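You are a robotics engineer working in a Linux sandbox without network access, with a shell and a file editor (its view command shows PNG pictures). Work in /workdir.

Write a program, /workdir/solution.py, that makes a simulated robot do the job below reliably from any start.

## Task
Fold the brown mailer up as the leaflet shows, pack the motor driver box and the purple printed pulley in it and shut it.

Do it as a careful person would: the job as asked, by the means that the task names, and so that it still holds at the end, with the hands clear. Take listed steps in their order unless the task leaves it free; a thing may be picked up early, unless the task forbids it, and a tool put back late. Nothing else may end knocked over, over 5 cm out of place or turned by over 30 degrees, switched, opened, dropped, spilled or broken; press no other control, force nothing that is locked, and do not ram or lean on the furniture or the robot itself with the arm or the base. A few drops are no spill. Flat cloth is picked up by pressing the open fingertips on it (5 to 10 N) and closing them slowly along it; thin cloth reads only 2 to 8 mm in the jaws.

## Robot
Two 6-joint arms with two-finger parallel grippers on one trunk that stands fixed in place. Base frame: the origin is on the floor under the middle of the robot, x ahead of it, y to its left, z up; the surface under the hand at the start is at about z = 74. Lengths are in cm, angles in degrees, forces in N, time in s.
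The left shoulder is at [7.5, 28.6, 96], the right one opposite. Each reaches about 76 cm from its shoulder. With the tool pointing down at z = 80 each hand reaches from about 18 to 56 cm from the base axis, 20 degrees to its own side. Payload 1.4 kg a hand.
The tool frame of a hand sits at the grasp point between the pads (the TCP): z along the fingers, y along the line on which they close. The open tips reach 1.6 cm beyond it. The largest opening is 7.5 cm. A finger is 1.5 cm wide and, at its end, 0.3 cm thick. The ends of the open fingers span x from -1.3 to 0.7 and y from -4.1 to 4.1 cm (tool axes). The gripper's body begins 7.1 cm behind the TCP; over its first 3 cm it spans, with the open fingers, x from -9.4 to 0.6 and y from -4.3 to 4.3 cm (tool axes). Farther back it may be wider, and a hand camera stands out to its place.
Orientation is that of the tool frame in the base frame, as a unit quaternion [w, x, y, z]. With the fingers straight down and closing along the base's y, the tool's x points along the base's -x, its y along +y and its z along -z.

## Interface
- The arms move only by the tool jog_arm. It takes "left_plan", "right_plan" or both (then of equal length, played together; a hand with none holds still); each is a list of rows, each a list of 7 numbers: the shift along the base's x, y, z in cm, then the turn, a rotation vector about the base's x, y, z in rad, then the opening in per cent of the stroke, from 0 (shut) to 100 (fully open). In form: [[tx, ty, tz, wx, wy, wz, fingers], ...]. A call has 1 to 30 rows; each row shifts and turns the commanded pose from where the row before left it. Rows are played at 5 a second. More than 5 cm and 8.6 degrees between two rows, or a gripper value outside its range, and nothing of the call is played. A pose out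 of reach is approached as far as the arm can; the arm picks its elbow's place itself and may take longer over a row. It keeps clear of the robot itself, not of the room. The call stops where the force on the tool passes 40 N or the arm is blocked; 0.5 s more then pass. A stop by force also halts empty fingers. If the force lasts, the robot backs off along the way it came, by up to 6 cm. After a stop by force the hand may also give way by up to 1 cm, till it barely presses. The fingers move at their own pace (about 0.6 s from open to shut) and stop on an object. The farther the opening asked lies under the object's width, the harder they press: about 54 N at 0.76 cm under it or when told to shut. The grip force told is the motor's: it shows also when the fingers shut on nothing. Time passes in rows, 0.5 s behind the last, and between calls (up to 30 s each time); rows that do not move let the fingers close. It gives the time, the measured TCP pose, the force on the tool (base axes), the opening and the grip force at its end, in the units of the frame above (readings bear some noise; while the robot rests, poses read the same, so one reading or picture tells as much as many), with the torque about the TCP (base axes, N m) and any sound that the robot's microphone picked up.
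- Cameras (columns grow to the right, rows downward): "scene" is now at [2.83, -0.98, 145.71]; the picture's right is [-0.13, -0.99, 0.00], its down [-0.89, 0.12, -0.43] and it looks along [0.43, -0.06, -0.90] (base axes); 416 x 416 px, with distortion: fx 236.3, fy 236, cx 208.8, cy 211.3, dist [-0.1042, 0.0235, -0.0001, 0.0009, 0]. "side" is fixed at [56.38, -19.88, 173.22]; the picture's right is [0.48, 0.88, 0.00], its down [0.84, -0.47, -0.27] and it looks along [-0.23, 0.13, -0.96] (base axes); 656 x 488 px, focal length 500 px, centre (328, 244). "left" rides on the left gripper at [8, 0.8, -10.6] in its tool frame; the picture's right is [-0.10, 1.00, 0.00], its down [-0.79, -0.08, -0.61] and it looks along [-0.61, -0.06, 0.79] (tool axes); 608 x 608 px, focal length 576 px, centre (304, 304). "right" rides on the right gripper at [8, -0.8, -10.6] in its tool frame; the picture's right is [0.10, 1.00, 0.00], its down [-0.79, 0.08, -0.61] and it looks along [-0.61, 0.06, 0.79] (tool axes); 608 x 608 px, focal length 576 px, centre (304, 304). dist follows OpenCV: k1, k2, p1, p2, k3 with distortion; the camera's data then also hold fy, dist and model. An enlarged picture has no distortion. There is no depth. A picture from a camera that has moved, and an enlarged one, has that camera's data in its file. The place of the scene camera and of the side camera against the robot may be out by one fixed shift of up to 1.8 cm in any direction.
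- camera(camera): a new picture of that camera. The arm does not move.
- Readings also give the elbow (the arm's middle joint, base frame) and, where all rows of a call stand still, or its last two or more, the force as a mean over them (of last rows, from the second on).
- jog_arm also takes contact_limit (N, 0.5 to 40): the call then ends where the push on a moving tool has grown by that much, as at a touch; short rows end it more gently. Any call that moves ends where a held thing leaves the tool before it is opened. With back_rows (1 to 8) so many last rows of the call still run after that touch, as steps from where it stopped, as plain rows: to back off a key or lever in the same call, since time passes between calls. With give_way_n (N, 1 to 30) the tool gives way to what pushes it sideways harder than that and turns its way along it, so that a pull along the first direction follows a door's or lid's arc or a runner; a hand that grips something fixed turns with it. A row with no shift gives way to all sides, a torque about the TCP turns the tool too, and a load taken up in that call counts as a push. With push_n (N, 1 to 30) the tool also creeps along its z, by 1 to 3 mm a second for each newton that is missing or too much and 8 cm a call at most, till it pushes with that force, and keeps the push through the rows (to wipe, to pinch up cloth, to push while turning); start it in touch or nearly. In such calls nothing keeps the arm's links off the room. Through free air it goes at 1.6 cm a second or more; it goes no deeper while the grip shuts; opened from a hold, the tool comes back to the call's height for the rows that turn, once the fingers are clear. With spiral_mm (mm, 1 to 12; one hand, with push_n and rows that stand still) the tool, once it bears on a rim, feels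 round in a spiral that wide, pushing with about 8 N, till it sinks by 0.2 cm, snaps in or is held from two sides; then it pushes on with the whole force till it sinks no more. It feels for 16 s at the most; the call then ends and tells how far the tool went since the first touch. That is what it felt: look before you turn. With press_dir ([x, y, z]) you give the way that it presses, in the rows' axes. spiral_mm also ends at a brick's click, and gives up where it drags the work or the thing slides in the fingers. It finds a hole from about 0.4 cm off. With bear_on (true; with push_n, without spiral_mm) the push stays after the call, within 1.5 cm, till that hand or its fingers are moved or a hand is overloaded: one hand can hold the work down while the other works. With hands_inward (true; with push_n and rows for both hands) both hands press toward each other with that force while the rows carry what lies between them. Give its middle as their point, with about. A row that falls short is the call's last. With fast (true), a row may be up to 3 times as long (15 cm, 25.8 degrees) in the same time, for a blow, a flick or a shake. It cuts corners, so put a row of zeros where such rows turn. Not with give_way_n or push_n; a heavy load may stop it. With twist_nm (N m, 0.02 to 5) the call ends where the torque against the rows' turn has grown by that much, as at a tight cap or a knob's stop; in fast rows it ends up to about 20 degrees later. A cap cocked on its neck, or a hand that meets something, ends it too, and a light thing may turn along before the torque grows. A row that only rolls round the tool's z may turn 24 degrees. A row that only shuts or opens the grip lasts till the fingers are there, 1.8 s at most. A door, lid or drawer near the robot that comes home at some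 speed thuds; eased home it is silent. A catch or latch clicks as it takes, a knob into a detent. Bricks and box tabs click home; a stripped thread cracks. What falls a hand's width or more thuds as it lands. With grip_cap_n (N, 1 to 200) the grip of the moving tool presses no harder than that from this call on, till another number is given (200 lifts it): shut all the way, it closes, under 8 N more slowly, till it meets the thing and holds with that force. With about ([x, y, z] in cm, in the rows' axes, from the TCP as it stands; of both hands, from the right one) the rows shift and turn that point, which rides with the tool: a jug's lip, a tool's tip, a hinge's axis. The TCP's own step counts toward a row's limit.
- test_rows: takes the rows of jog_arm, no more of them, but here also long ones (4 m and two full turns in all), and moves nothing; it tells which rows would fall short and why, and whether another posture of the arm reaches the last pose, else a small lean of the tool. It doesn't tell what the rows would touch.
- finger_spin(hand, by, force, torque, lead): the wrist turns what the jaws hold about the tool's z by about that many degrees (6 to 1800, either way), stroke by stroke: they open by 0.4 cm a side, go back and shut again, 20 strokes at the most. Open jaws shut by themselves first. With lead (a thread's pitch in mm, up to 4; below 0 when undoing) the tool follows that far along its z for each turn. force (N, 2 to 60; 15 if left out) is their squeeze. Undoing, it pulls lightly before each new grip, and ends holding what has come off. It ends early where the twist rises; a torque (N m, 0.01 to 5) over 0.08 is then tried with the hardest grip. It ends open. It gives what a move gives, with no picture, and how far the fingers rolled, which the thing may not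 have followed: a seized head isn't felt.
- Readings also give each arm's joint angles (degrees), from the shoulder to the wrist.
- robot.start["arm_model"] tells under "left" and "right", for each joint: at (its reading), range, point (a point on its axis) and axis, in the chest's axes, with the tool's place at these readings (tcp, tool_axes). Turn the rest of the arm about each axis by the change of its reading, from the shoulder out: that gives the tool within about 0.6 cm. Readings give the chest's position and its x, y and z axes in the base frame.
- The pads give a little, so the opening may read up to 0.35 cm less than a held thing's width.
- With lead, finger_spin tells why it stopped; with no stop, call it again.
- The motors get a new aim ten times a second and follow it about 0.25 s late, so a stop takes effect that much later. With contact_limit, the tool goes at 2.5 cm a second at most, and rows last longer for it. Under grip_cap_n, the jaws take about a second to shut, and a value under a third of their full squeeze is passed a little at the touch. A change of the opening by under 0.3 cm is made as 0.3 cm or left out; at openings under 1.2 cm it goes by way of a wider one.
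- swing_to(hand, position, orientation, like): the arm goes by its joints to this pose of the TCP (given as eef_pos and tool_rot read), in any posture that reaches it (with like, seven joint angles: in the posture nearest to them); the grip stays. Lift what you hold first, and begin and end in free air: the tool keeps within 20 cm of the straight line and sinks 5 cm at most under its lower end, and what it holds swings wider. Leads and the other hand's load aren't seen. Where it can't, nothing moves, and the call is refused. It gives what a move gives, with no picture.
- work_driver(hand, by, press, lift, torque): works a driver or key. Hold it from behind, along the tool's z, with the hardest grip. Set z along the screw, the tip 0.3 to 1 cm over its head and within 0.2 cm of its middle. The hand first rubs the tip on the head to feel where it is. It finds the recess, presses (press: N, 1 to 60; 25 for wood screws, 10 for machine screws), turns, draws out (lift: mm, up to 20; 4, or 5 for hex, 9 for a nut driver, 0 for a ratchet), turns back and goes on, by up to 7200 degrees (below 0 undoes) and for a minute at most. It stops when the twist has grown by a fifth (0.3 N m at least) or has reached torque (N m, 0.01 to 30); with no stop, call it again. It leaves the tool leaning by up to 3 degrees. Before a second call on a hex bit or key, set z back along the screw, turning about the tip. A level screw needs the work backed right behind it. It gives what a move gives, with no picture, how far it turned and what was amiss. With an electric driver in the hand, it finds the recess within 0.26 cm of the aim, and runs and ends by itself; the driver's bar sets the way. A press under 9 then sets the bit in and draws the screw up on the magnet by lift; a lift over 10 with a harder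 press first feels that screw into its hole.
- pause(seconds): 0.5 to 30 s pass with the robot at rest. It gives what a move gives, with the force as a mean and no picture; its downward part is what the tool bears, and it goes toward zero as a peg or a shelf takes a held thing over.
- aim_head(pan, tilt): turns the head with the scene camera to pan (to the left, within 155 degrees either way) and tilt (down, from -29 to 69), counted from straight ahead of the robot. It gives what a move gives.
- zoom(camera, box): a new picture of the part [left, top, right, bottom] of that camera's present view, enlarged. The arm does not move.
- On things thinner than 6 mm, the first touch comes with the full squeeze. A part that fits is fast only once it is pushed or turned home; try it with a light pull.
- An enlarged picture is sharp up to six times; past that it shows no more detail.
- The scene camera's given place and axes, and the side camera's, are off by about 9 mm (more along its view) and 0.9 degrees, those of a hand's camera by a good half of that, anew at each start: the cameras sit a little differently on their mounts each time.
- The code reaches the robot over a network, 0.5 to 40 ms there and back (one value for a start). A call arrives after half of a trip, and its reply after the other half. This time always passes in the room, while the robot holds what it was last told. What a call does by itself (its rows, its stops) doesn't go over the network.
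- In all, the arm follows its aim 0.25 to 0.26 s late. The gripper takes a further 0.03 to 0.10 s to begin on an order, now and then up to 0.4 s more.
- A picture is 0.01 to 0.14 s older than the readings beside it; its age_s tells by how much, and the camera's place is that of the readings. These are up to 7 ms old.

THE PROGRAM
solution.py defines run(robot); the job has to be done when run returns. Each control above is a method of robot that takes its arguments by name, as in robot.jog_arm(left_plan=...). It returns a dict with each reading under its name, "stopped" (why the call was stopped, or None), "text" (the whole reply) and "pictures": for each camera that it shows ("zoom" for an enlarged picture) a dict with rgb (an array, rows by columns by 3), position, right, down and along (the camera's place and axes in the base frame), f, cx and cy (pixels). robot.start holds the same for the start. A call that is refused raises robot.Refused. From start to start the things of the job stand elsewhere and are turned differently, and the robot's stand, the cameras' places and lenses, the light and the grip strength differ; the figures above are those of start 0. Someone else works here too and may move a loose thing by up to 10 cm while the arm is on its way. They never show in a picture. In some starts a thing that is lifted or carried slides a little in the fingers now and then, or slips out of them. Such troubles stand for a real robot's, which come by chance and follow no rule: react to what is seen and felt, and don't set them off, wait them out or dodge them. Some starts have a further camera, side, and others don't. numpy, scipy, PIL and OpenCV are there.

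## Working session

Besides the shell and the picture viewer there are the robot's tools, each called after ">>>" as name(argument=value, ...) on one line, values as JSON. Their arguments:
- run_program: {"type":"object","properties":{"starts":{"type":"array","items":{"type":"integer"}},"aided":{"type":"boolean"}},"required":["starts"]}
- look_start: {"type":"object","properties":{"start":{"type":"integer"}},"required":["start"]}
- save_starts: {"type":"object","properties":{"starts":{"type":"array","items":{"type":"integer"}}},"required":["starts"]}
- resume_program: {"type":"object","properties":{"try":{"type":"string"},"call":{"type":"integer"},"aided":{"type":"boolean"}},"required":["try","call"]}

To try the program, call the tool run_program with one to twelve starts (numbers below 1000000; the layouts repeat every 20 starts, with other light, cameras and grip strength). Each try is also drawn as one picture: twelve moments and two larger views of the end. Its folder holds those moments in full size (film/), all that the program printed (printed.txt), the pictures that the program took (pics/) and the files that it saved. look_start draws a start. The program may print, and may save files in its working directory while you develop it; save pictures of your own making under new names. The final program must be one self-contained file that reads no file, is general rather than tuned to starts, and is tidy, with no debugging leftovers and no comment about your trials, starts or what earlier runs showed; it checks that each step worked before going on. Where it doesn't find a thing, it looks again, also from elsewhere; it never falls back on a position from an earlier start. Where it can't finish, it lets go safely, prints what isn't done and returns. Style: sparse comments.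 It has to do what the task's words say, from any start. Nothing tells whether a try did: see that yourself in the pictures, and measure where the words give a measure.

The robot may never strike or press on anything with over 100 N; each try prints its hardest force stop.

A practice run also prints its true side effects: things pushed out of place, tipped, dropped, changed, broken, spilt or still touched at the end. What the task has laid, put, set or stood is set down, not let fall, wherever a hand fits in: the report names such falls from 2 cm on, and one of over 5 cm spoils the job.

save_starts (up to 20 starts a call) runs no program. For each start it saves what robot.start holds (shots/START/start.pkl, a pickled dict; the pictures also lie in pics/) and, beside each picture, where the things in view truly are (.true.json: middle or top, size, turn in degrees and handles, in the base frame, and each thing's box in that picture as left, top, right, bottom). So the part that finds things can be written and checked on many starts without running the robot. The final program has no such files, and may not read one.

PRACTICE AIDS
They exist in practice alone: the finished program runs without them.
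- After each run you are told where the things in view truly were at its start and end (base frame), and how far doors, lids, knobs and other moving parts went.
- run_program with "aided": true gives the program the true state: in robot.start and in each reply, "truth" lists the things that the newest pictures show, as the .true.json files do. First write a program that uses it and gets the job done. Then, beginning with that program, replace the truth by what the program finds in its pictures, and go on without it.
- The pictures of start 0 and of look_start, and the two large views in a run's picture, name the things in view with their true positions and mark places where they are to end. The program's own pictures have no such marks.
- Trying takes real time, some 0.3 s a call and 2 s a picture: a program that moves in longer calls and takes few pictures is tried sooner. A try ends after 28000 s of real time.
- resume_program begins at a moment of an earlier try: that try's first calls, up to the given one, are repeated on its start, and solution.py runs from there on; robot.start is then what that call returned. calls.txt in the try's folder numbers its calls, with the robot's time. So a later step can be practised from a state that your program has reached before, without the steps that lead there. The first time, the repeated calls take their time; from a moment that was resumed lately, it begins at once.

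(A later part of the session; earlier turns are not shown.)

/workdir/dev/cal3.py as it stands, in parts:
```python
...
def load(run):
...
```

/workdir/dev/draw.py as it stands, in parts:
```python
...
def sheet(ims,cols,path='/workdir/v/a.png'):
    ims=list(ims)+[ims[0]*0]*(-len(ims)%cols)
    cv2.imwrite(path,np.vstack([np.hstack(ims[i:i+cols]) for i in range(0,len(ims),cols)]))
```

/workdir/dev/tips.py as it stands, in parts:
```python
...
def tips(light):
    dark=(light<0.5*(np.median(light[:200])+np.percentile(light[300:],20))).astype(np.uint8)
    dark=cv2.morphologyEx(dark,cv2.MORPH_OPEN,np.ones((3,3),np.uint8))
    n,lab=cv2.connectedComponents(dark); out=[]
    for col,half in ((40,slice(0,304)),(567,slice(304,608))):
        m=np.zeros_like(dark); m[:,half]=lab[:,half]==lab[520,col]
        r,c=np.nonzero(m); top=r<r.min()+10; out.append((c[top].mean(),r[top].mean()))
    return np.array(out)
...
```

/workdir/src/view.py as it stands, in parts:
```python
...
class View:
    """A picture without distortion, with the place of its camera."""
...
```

```bash
cd /workdir; cat dev/exp.py dev/exp_cal.py dev/cal1.py dev/cal2.py dev/cal3.py dev/tips.py dev/draw.py dev/last.sh; cat solution.py
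```

```text
from harness import *
def pad(gap,sign=1,x=0.0): return (x,sign*(gap/2),1.6)
class Job:
    def __init__(s,robot):
        s.robot=robot; s.arms=Arms(robot); s.box=None
    def look(s): s.box=true_place()
    def travel(s,goals,z=None):
        """up, over, down"""
        a=s.arms; paths={}
        for side,g in goals.items():
            h=max(z or 0,TABLE+12,g.p[2]); c=a.aim[side]
            paths[side]=[c._replace(p=vec(*c.p[:2],max(c.p[2],h))),g._replace(p=vec(*g.p[:2],h)),g]
        return a.move(paths,step=4.5)
    def hold_pose(s,side,u,w,z,heading=-90,gap=OPEN,pitch=35): return s.box.pose(side,(u,w,z),tool(heading,0,pitch),gap,(0.6,0,1.6))
    def touch(s,side,pose):
        """presses on the table at pose, returns how far above the nominal height it was felt"""
        s.arms.move({side:shifted(pose,-0.9*Z)},step=1.0)
        return s.arms.read(side).p[2]-pose.p[2]
    def tipshot(s,side,name,gap,sign=1,r=60):
        y=(sign*gap/2)*side; c=vec(8,0.8*side,-10.6); d=vec(0.3,y,1.6)-c
        rt,dn,al=vec(-.1*side,1,0),vec(-.79,-.08*side,-.61),vec(-.61,-.06*side,.79)
        u,v=304+576*(d@rt)/(d@al),304+576*(d@dn)/(d@al)
        save(name,s.robot.zoom(camera=NAME[side],box=[int(u-r),int(v-r),int(u+r),int(v+r)])['pictures']['zoom'])
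    def flap(s,side,u,edge,hold,gap=6):
        s.look(); a=s.arms; b=s.box
        def P(w,z,head,tilt,pitch,x): return b.pose(side,(u,w,z),tool(head,tilt,pitch),gap,pad(gap,1,x))
        o=(-8,17,-8,-0.6)
        s.travel({-side:s.hold_pose(-side,*hold,2),side:P(edge+1.1,2,*o)})
        a.move({-side:s.hold_pose(-side,*hold,-2.2)},step=1.5)
        s.look(); b=s.box
        z0=s.touch(side,P(edge+1.1,0,*o)); log('== side',side,'z0',round(z0,2))
        def step(name,poses,st=0.8):
            a.move({side:poses},step=st); state(a,side,b,pad(gap,1,-0.6)); truth(name); s.tipshot(side,name,gap)
        step('push',[P(edge+1.1,z0-.45,*o),P(edge-2.2,z0-.45,*o)])
        step('lift',[P(edge-2.0,z0+1.8,*o)])
        step('pitch',[P(edge-2.0,z0+2.0,-14,17,22,-0.6)])
        step('yaw',[P(edge-2.0,z0+2.0,20,17,22,-0.6)])
        step('tilt',[P(edge-2.0,z0+2.2,15,55,15,-0.6)])
        step('up',[P(edge-2.5,z0+3.5,15,55,15,-0.6)])
        a.move({side:[P(edge+2,z0+3,15,55,15,-0.6)]},step=0.8); truth('free')
    def test(s):
        s.flap(RIGHT,0,21.45,(0,3))
        s.flap(LEFT,0,21.45,(0,3))
        s.flap(LEFT,17.7,13.1,(15,3))
STAGES=['test']
from harness import *
from exp import Job as J0
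class Job(J0):
    def data(s):
        s.look(); a=s.arms; b=s.box; D=dict(truth=SPY[0].T['brown mailer'],views=[],model=s.robot.start['arm_model'])
        park=lambda side:Place(0,0,0).pose(side,(28,40,18),tool(0,0,0),OPEN)
        s.travel({side:park(side) for side in NAME})
        sc=s.robot.camera(camera='scene')['pictures']['scene']; D['scene']=sc; D['tiles']=[]
        for u in (-4,8,20):
            for v in (-14,0,14):
                c=project(sc,b.point(u,v,0))[0]; D['tiles'].append(s.robot.zoom(camera='scene',box=[int(x) for x in(c[0]-34,c[1]-34,c[0]+34,c[1]+34)])['pictures']['zoom'])
        c=project(sc,b.point(6,0,0))[0]; D['all']=s.robot.zoom(camera='scene',box=[int(x) for x in(c[0]-90,c[1]-90,c[0]+90,c[1]+90)])['pictures']['zoom']
        for side in NAME:
            for at,o,gap in [((-2,14,16),(0,0,-15),7.5),((-2,14,8),(0,15,-10),7.5),((-2,16,5),(0,45,0),7.5),((0,12,12),(-45,0,0),4),((0,8,10),(-90,0,10),4),((0,8,6),(-90,0,30),2),
                             ((-6,4,8),(-90,-20,0),0),((0,0,14),(-120,0,-10),7.5),((0,-4,12),(-90,0,10),7.5),((6,10,12),(-30,20,10),7.5),((10,10,6),(0,20,20),6),((-2,14,16),(0,0,-15),7.5)]:
                p=b.pose(side,at,tool(*o),gap)
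                if joint_room(side,p)<3: continue
                ok=a.move({side:p},step=4.5,rest=2)
                r=s.robot.camera(camera=NAME[side])
                D['views'].append(dict(side=side,pic=r['pictures'][NAME[side]],pose=tuple(a.read(side)),aim=tuple(a.aim[side]),q=a.now[NAME[side]+'_joint angles'],F=a.now[NAME[side]+'_force']))
            s.travel({side:park(side)})
        pickle.dump(D,open('D.pkl','wb'))
STAGES=['data']
import sys,pickle,time; sys.path[:0]=['/workdir/dev','/workdir/src']
from draw import *
np.set_printoptions(precision=2,suppress=True,linewidth=200)
def coarse(view,card,deg=9):
    """turns the view so that the blank's shape lies on the brown"""
    k=8; n=view.rgb.shape[0]//k; m=int(view.f*np.radians(deg)/k)
    g=(np.mgrid[-m:n+m,-m:n+m][::-1].reshape(2,-1).T+.5)*k-.5
    P=view.on_plane(g,TABLE+THICK); mask=np.isfinite(card.hits(view.eye,P).min(1)).reshape(n+2*m,-1).astype(np.float32)
    br=cv2.resize(view.brown,(n,n),interpolation=cv2.INTER_AREA); li=cv2.resize(view.light,(n,n),interpolation=cv2.INTER_AREA)
    ok=li>np.percentile(li,80)-0.6
    sc=cv2.matchTemplate(mask,((br-.5)*ok).astype(np.float32),cv2.TM_CCORR)
    j,i=np.unravel_index(sc.argmax(),sc.shape); d=vec(i-m,j-m)*k/view.f
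    return view.axes[1]*d[0]-view.axes[0]*d[1]
for run in sys.argv[1:]:
    D=pickle.load(open(f'/workdir/runs/{run}/D.pkl','rb')); t=D['truth']; card=Card(*t['centre'][:2],t['yaw']+90); ims=[]; out=[]
    for v in D['views']:
        t0=time.time(); V=View(v['pic']); p,R,gap=v['pose']; tip=p+R[:,2]*1.6
        w=coarse(V,card)
        x,q=fit(lambda x:[(V.moved(x[:3],x[3:]),card)],np.r_[0,0,0,w],[1,1,1,.06,.06,.06],(1.5,1.2,.8,.5,.3,.2))
        W=V.moved(x[:3],x[3:]); dR=Rotation.from_rotvec(x[3:]).as_matrix()
        e=W.eye+dR@(tip-V.eye)-tip
        print(v['side'],f'q{q:.2f} tip err',e,'in tool',R.T@e,'rot',np.degrees(x[3:]).round(1),'in tool',np.degrees(R.T@x[3:]).round(1),np.delete(v['q'],2).round(0))
        ims.append(overlay(W,card,300,f'{q:.2f}')); out.append((x,q))
    pickle.dump(out,open(f'/workdir/runs/{run}/pnp.pkl','wb'))
sheet(ims,6)
import sys,pickle,time; sys.path[:0]=['/workdir/dev','/workdir/src']
from draw import *
np.set_printoptions(precision=2,suppress=True,linewidth=200)
def chain(side,q):
    R=rot(Z,q[0]); p=vec(6,-30,96); P=[p]; Ax=[Z]; p=p+R@vec(2,0,0)
    for k,l in ((1,(0,0,26.4)),(2,(-6,0,24.5)),(3,(0,0,7.4))):
        P.append(p); Ax.append(R[:,1]); R=R@rot(Y,q[k]); p=p+R@vec(*l)
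    P.append(p); Ax.append(R[:,0]); R=R@rot(X,q[4]-90); P.append(p); Ax.append(R[:,2]); R=R@rot(Z,q[5]); p=p+R@vec(4.42,0,16.63)
    P,Ax=np.array(P),np.array(Ax)
    if side==LEFT: return MIRROR@p,MIRROR@R@MIRROR,P@MIRROR,-Ax@MIRROR
    return p,R,P,Ax
def torques(side,q):
    p,R,P,Ax=chain(side,q)
    masses=[(1,1.3,(P[1]+P[2])/2),(2,1.0,(P[2]+P[3])/2),(3,.45,(P[3]+P[4])/2),(4,.4,P[4]+R[:,2]*4),(5,.7,P[4]+R@vec(3,0,9))]
    return np.array([sum(np.cross(c-P[j],-Z*m*9.81/100)@Ax[j] for k,m,c in masses if k>=j) for j in range(6)])
if __name__=='__main__':
  for run in sys.argv[1:]:
    D=pickle.load(open(f'/workdir/runs/{run}/D.pkl','rb')); PN=pickle.load(open(f'/workdir/runs/{run}/pnp.pkl','rb'))
    for side in NAME:
        rows=[]; prev=None
        for v,(x,ql) in zip(D['views'],PN):
            if v['side']!=side: continue
            V=View(v['pic']); p,R,gap=v['pose']; tip=p+R[:,2]*1.6; dR=Rotation.from_rotvec(x[3:]).as_matrix()
            e=V.eye+x[:3]+dR@(tip-V.eye)-tip; q=np.delete(v['q'],2); _,_,P,Ax=chain(side,q)
            J=np.r_[np.cross(Ax,tip-P).T,Ax.T*15]*np.pi/180
            M=np.zeros((6,6)); M[:3,:3]=R; M[3:,3:]=R*15*np.pi/180
            tq=torques(side,q); sg=np.sign(q-prev) if prev is not None else np.zeros(6); prev=q
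            rows.append((J,M,tq,np.r_[e,x[3:]*15],sg,q))
        y=np.concatenate([r[3] for r in rows])
        for name,A,pr in (('offs',lambda r:np.c_[r[0],r[1]],[2]*6+[.5]*3+[1]*3),('flex',lambda r:np.c_[r[0],r[1],r[0]*r[2]],[2]*6+[.5]*3+[1]*3+[.3]*3+[1]*3),('flex+dir',lambda r:np.c_[r[0],r[1],r[0]*r[2],r[0]*r[4]],[2]*6+[.5]*3+[1]*3+[.3]*3+[1]*3+[.5]*6),('flex+sgn',lambda r:np.c_[r[0],r[1],r[0]*r[2],r[0]*np.tanh(r[2]/.05)],[2]*6+[.5]*3+[1]*3+[.3]*3+[1]*3+[.5]*6)):
            B=np.vstack([A(r) for r in rows]); c=np.linalg.solve(B.T@B/.01+np.diag(1/np.array(pr)**2),B.T@y/.01); res=(y-B@c).reshape(-1,6)
            print(run,side,name,'raw',np.sqrt((y.reshape(-1,6)[:,:3]**2).sum(1).mean()).round(2),'res',np.linalg.norm(res[:,:3],axis=1).round(2),c)
import sys,pickle,time; sys.path[:0]=['/workdir/dev','/workdir/src']
from cal2 import *
from tips import tips
def load(run):
    D=pickle.load(open(f'/workdir/runs/{run}/D.pkl','rb')); PN=pickle.load(open(f'/workdir/runs/{run}/pnp.pkl','rb')); t=D['truth']; card=Card(*t['centre'][:2],t['yaw']+90); out=[]
    for side in NAME:
        vs=[(v,x) for v,(x,ql) in zip(D['views'],PN) if v['side']==side]
        V0=[View(v['pic']) for v,x in vs if v['pose'][2]>7.4]; t=tips(np.max([V.light for V in V0],0))
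        d=np.c_[(t-V0[0].centre)/V0[0].f,[1,1]]; v=vs[0][0]; C=View(v['pic']).axes@v['pose'][1]
        k=np.linalg.lstsq(np.c_[-d[0],d[1]],C@vec(0,7.5+.38,0),rcond=None)[0]; tipc=(d[0]*k[0]+d[1]*k[1])/2+C@vec(-.53,0,.1)
        print('mount',C.T@tipc+vec(8,.8*side,-12.2))
        for v,x in vs:
            V=View(v['pic']); W=V.moved(x[:3],x[3:]); tip=W.eye+tipc@W.axes; R=W.axes.T@C
            e=Edges(W,card); e.find(.2)
            def f(y):
                dR=Rotation.from_rotvec(y[3:]).as_matrix(); return e.misfit(W.moved(y[:3]+(dR-np.eye(3))@(W.eye-tip),y[3:]),card)
            J=np.array([(f(np.eye(6)[i]*1e-3)-f(np.zeros(6)))/1e-3 for i in range(6)]).T
            cov=np.linalg.inv(J.T@J/.25**2)
            p,R0,g=v['pose']; p=V.eye-R0@vec(8,.8*side,-10.6)
            out.append(dict(side=side,q=np.delete(v['q'],2),tip=tip,R=R,cov=cov,rt=v['pose'][0]+R0[:,2]*1.6))
    return out
def solve(V,kind):
    n={'offs':9,'flex':14,'flex1':10,'sin':26}[kind]
    pr=np.r_[[3]*6,[.6]*3,{'offs':[],'flex':[.3,.3,1,1,1],'flex1':[1],'sin':[.3,.3,1,1,1]+[.5]*12}[kind]]
    def pred(x,v):
        g=x[:4]*[2,2,.5,1.5]; c=x[4+n*(v['side']>0):][:n]*pr; q=v['q']; tq=v.setdefault('tq',torques(v['side'],q)); d=c[:6].copy()
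        if kind in('flex','sin'): d[1:]+=c[9:14]*tq[1:]
        if kind=='flex1': d+=c[9]*tq*vec(0,.1,.1,1,1,1)
        if kind=='sin': d+=c[14:20]*sin(q)+c[20:26]*cos(q)
        p,R,_,_=chain(v['side'],q+d); G=rot(Z,g[3]); o=vec(35,0,0)
        return o+G@(p+R[:,2]*1.6-o)+g[:3],G@R@Rotation.from_rotvec(np.radians(c[6:9])).as_matrix()
    def err(x,v): p,R=pred(x,v); return np.r_[v['tip']-p,turn_between(R,v['R'])]
    for v in V: v['L']=np.linalg.cholesky(np.linalg.inv(v['cov']+np.diag([.1]*3+[.004]*3)**2)).T
    r=least_squares(lambda x:np.concatenate([v['L']@err(x,v) for v in V]+[x]),np.zeros(4+2*n))
    return r.x,err,pr
if __name__=='__main__':
  for run in sys.argv[1:]:
    V=load(run); print(run,'raw',np.array([np.linalg.norm(v['tip']-v['rt']) for v in V]).round(1)); print('  sd ',np.array([np.sqrt(np.trace(v['cov'][:3,:3])) for v in V]))
    for kind in('offs','flex1','flex','sin'):
        x,err,pr=solve(V,kind); E=np.array([err(x,v) for v in V]); n=len(pr)
        print(' ',kind,np.linalg.norm(E[:,:3],axis=1),'chi',round(np.mean([(v['L']@e)**2 for v,e in zip(V,E)]),2)); print('       g',x[:4]*[2,2,.5,1.5],'R',(x[4:4+n]*pr)[:14],'L',(x[4+n:]*pr)[:14])
import sys,pickle,glob; sys.path[:0]=['/workdir/dev','/workdir/src']
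from draw import *
np.set_printoptions(precision=2,suppress=True,linewidth=200)
def tips(light):
    dark=(light<0.5*(np.median(light[:200])+np.percentile(light[300:],20))).astype(np.uint8)
    dark=cv2.morphologyEx(dark,cv2.MORPH_OPEN,np.ones((3,3),np.uint8))
    n,lab=cv2.connectedComponents(dark); out=[]
    for col,half in ((40,slice(0,304)),(567,slice(304,608))):
        m=np.zeros_like(dark); m[:,half]=lab[:,half]==lab[520,col]
        r,c=np.nonzero(m); top=r<r.min()+10; out.append((c[top].mean(),r[top].mean()))
    return np.array(out)
if __name__=='__main__':
    rows=[]; ims=[]
    for s in range(20):
        st=pickle.load(open(f'/workdir/shots/{s}/start.pkl','rb'))
        for side in NAME:
            pic=st['pictures'][NAME[side]]; V=View(pic); t=tips(V.light); w,x,y,z=st[NAME[side]+'_tool_rot']; R=Rotation.from_quat([x,y,z,w]).as_matrix(); p=np.array(st[NAME[side]+'_eef_pos'])
            d=np.c_[(t-V.centre)/V.f,[1,1]]@V.axes@R; eye=R.T@(V.eye-p); gap=st[NAME[side]+'_width']
            A=np.c_[d[0],-d[1]]; k=np.linalg.lstsq(A,vec(0,-(gap+.3),0),rcond=None)[0]; res=A@k-vec(0,-(gap+.3),0)
            mid=eye+(d[0]*k[0]+d[1]*k[1])/2
            print(s,side,t.ravel().round(0),V.f,gap,'mid',mid,'res',np.linalg.norm(res).round(2)); rows.append(np.r_[side,mid,np.linalg.norm(res)])
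            if s<6:
                for q in t: 
                    c=q.round().astype(int); im=cv2.resize(cv2.getRectSubPix(pic['rgb'][:,:,::-1].copy(),(60,60),(float(c[0]),float(c[1]))),(150,150)); cv2.circle(im,(75,75),2,(0,0,255),-1); ims.append(im)
    r=np.array(rows); r=r[r[:,4]<.2]
    for side in NAME: print(side,(r[:,0]==side).sum(),np.median(r[r[:,0]==side,1:4],0),r[r[:,0]==side,1:4].std(0))
    sheet(ims,12)
from view import *
def overlay(view,card,size=None,txt=''):
    im=view.rgb[:,:,::-1].astype(np.uint8).copy(); k=1 if size is None else size/im.shape[0]
    im=cv2.resize(im,None,fx=k,fy=k,interpolation=cv2.INTER_CUBIC if k>1 else cv2.INTER_AREA)
    e=Edges(view,card)
    if len(e.pixel):
        w=e.find(0.15)
        for p,f,g in zip(e.pixel,e.free,w): cv2.circle(im,tuple((((p+.5)*k-.5)*8).round().astype(int).tolist()),9,(0,0,255) if g<.3 else (0,160,0) if f else (255,0,0),-1,cv2.LINE_AA,3)
    cv2.putText(im,txt,(3,14),0,.45,(255,0,255),1,cv2.LINE_AA)
    return im
def sheet(ims,cols,path='/workdir/v/a.png'):
    ims=list(ims)+[ims[0]*0]*(-len(ims)%cols)
    cv2.imwrite(path,np.vstack([np.hstack(ims[i:i+cols]) for i in range(0,len(ims),cols)]))
#!/bin/bash
# last.sh cols size [glob]
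d=$(ls -d /workdir/runs/* | tail -1); echo $d; cut -c1-${W:-260} $d/log.txt; tail -5 $d/printed.txt
G=${G:-1.3} python3 /workdir/dev/sheet.py ${1:-3} ${2:-416} "$d/s/${3:-*}"
import sys; sys.path.insert(0,'/workdir/dev')
import harness, exp_cal as exp
def run(robot): harness.drive(robot,exp.Job,exp.STAGES)
```

View /workdir/start0/pics/000_side.png

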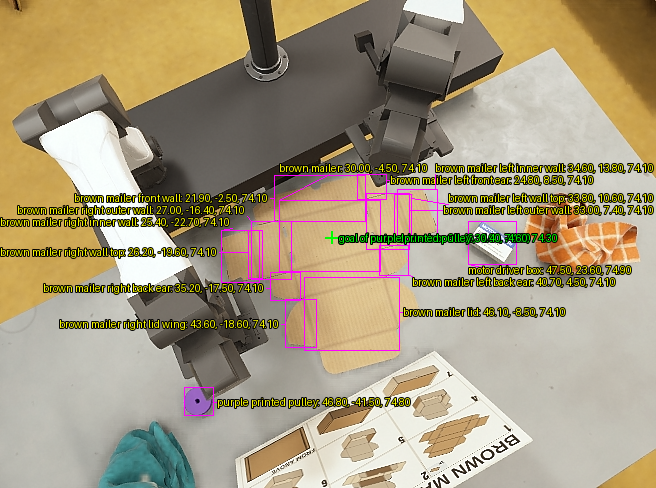

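```bash
cd /workdir; cat > /tmp/t.py <<'E'
import sys,pickle; sys.path[:0]=['/workdir/dev','/workdir/src']
from draw import *
from tips import tips
ims=[]
for run in ('021_start7','021_start2','021_start8'):
    D=pickle.load(open(f'/workdir/runs/{run}/D.pkl','rb'))
    for side in NAME:
        V=[View(v['pic']) for v in D['views'] if v['side']==side and v['pose'][2]>7.4]
        L=np.max([v.light for v in V],0); t=tips(L); print(run,side,len(V),t.ravel().round(0))
        im=np.clip((np.exp(L)-30)/2,0,255).astype(np.uint8); ims.append(cv2.resize(im[150:450],None,fx=.6,fy=.6))
sheet(ims,2)
for s in range(0,20,3):
    st=pickle.load(open(f'/workdir/shots/{s}/start.pkl','rb')); print(st['chest position'],st['chest axes'][0],st['head pan, tilt'],st['left_eef_pos'],st['right_eef_pos'],st['pictures']['scene']['position'],round(st['pictures']['scene']['f']),st['pictures']['left']['f'],st['pictures']['left']['rgb'].shape)
print(st['pictures']['scene'].keys(), D['all']['rgb'].shape)
E
python3 /tmp/t.py
```

```text
021_start7 1 6 [152. 253. 473. 226.]
021_start7 -1 4 [128. 256. 452. 280.]
021_start2 1 3 [136. 247. 466. 221.]
021_start2 -1 7 [119. 240. 468. 268.]
021_start8 1 6 [152.   4. 476. 233.]
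021_start8 -1 7 [152. 210. 473. 238.]
[0.02, -0.01, 96.0] [1.0, -0.0004, 0.0] [-7.5, 64.2] [26.53, 6.32, 101.24] [36.79, -29.23, 95.14] [  2.83  -0.98 145.71] 236 575.9 (608, 608, 3)
[-0.0, -0.01, 96.02] [1.0, -0.0004, 0.0] [9.6, 57.3] [21.49, 51.15, 98.56] [37.57, -44.91, 94.85] [  3.91   1.43 146.69] 213 575.9 (608, 608, 3)
[-0.02, -0.0, 95.99] [1.0, -0.0004, 0.0] [3.0, 64.8] [35.63, 31.51, 95.1] [27.06, -3.94, 98.44] [  2.79   0.39 145.64] 180 575.9 (608, 608, 3)
[-0.01, -0.01, 96.01] [1.0, 0.0, 0.0] [-5.6, 61.2] [32.21, 8.97, 95.3] [35.1, -26.22, 95.16] [  3.37  -0.78 146.12] 221 575.9 (608, 608, 3)
[0.01, -0.01, 96.0] [1.0, -0.0004, 0.0] [2.6, 60.6] [31.07, 12.07, 99.35] [31.11, -11.33, 95.16] [  3.5    0.36 146.2 ] 186 575.9 (608, 608, 3)
[-0.01, 0.0, 95.99] [1.0, -0.0004, 0.0] [0.5, 66.3] [28.92, 41.9, 99.14] [27.79, -57.39, 95.23] [  2.54   0.06 145.44] 189 575.9 (608, 608, 3)
[0.0, -0.02, 95.99] [1.0, -0.0004, 0.0] [-4.4, 58.9] [31.72, 10.8, 95.25] [35.8, -16.8, 95.14] [  3.75  -0.64 146.45] 194 575.9 (608, 608, 3)
dict_keys(['position', 'right', 'down', 'along', 'f', 'cx', 'cy', 'fy', 'dist', 'model', 'age_s', 'rgb']) (416, 416, 3)
```

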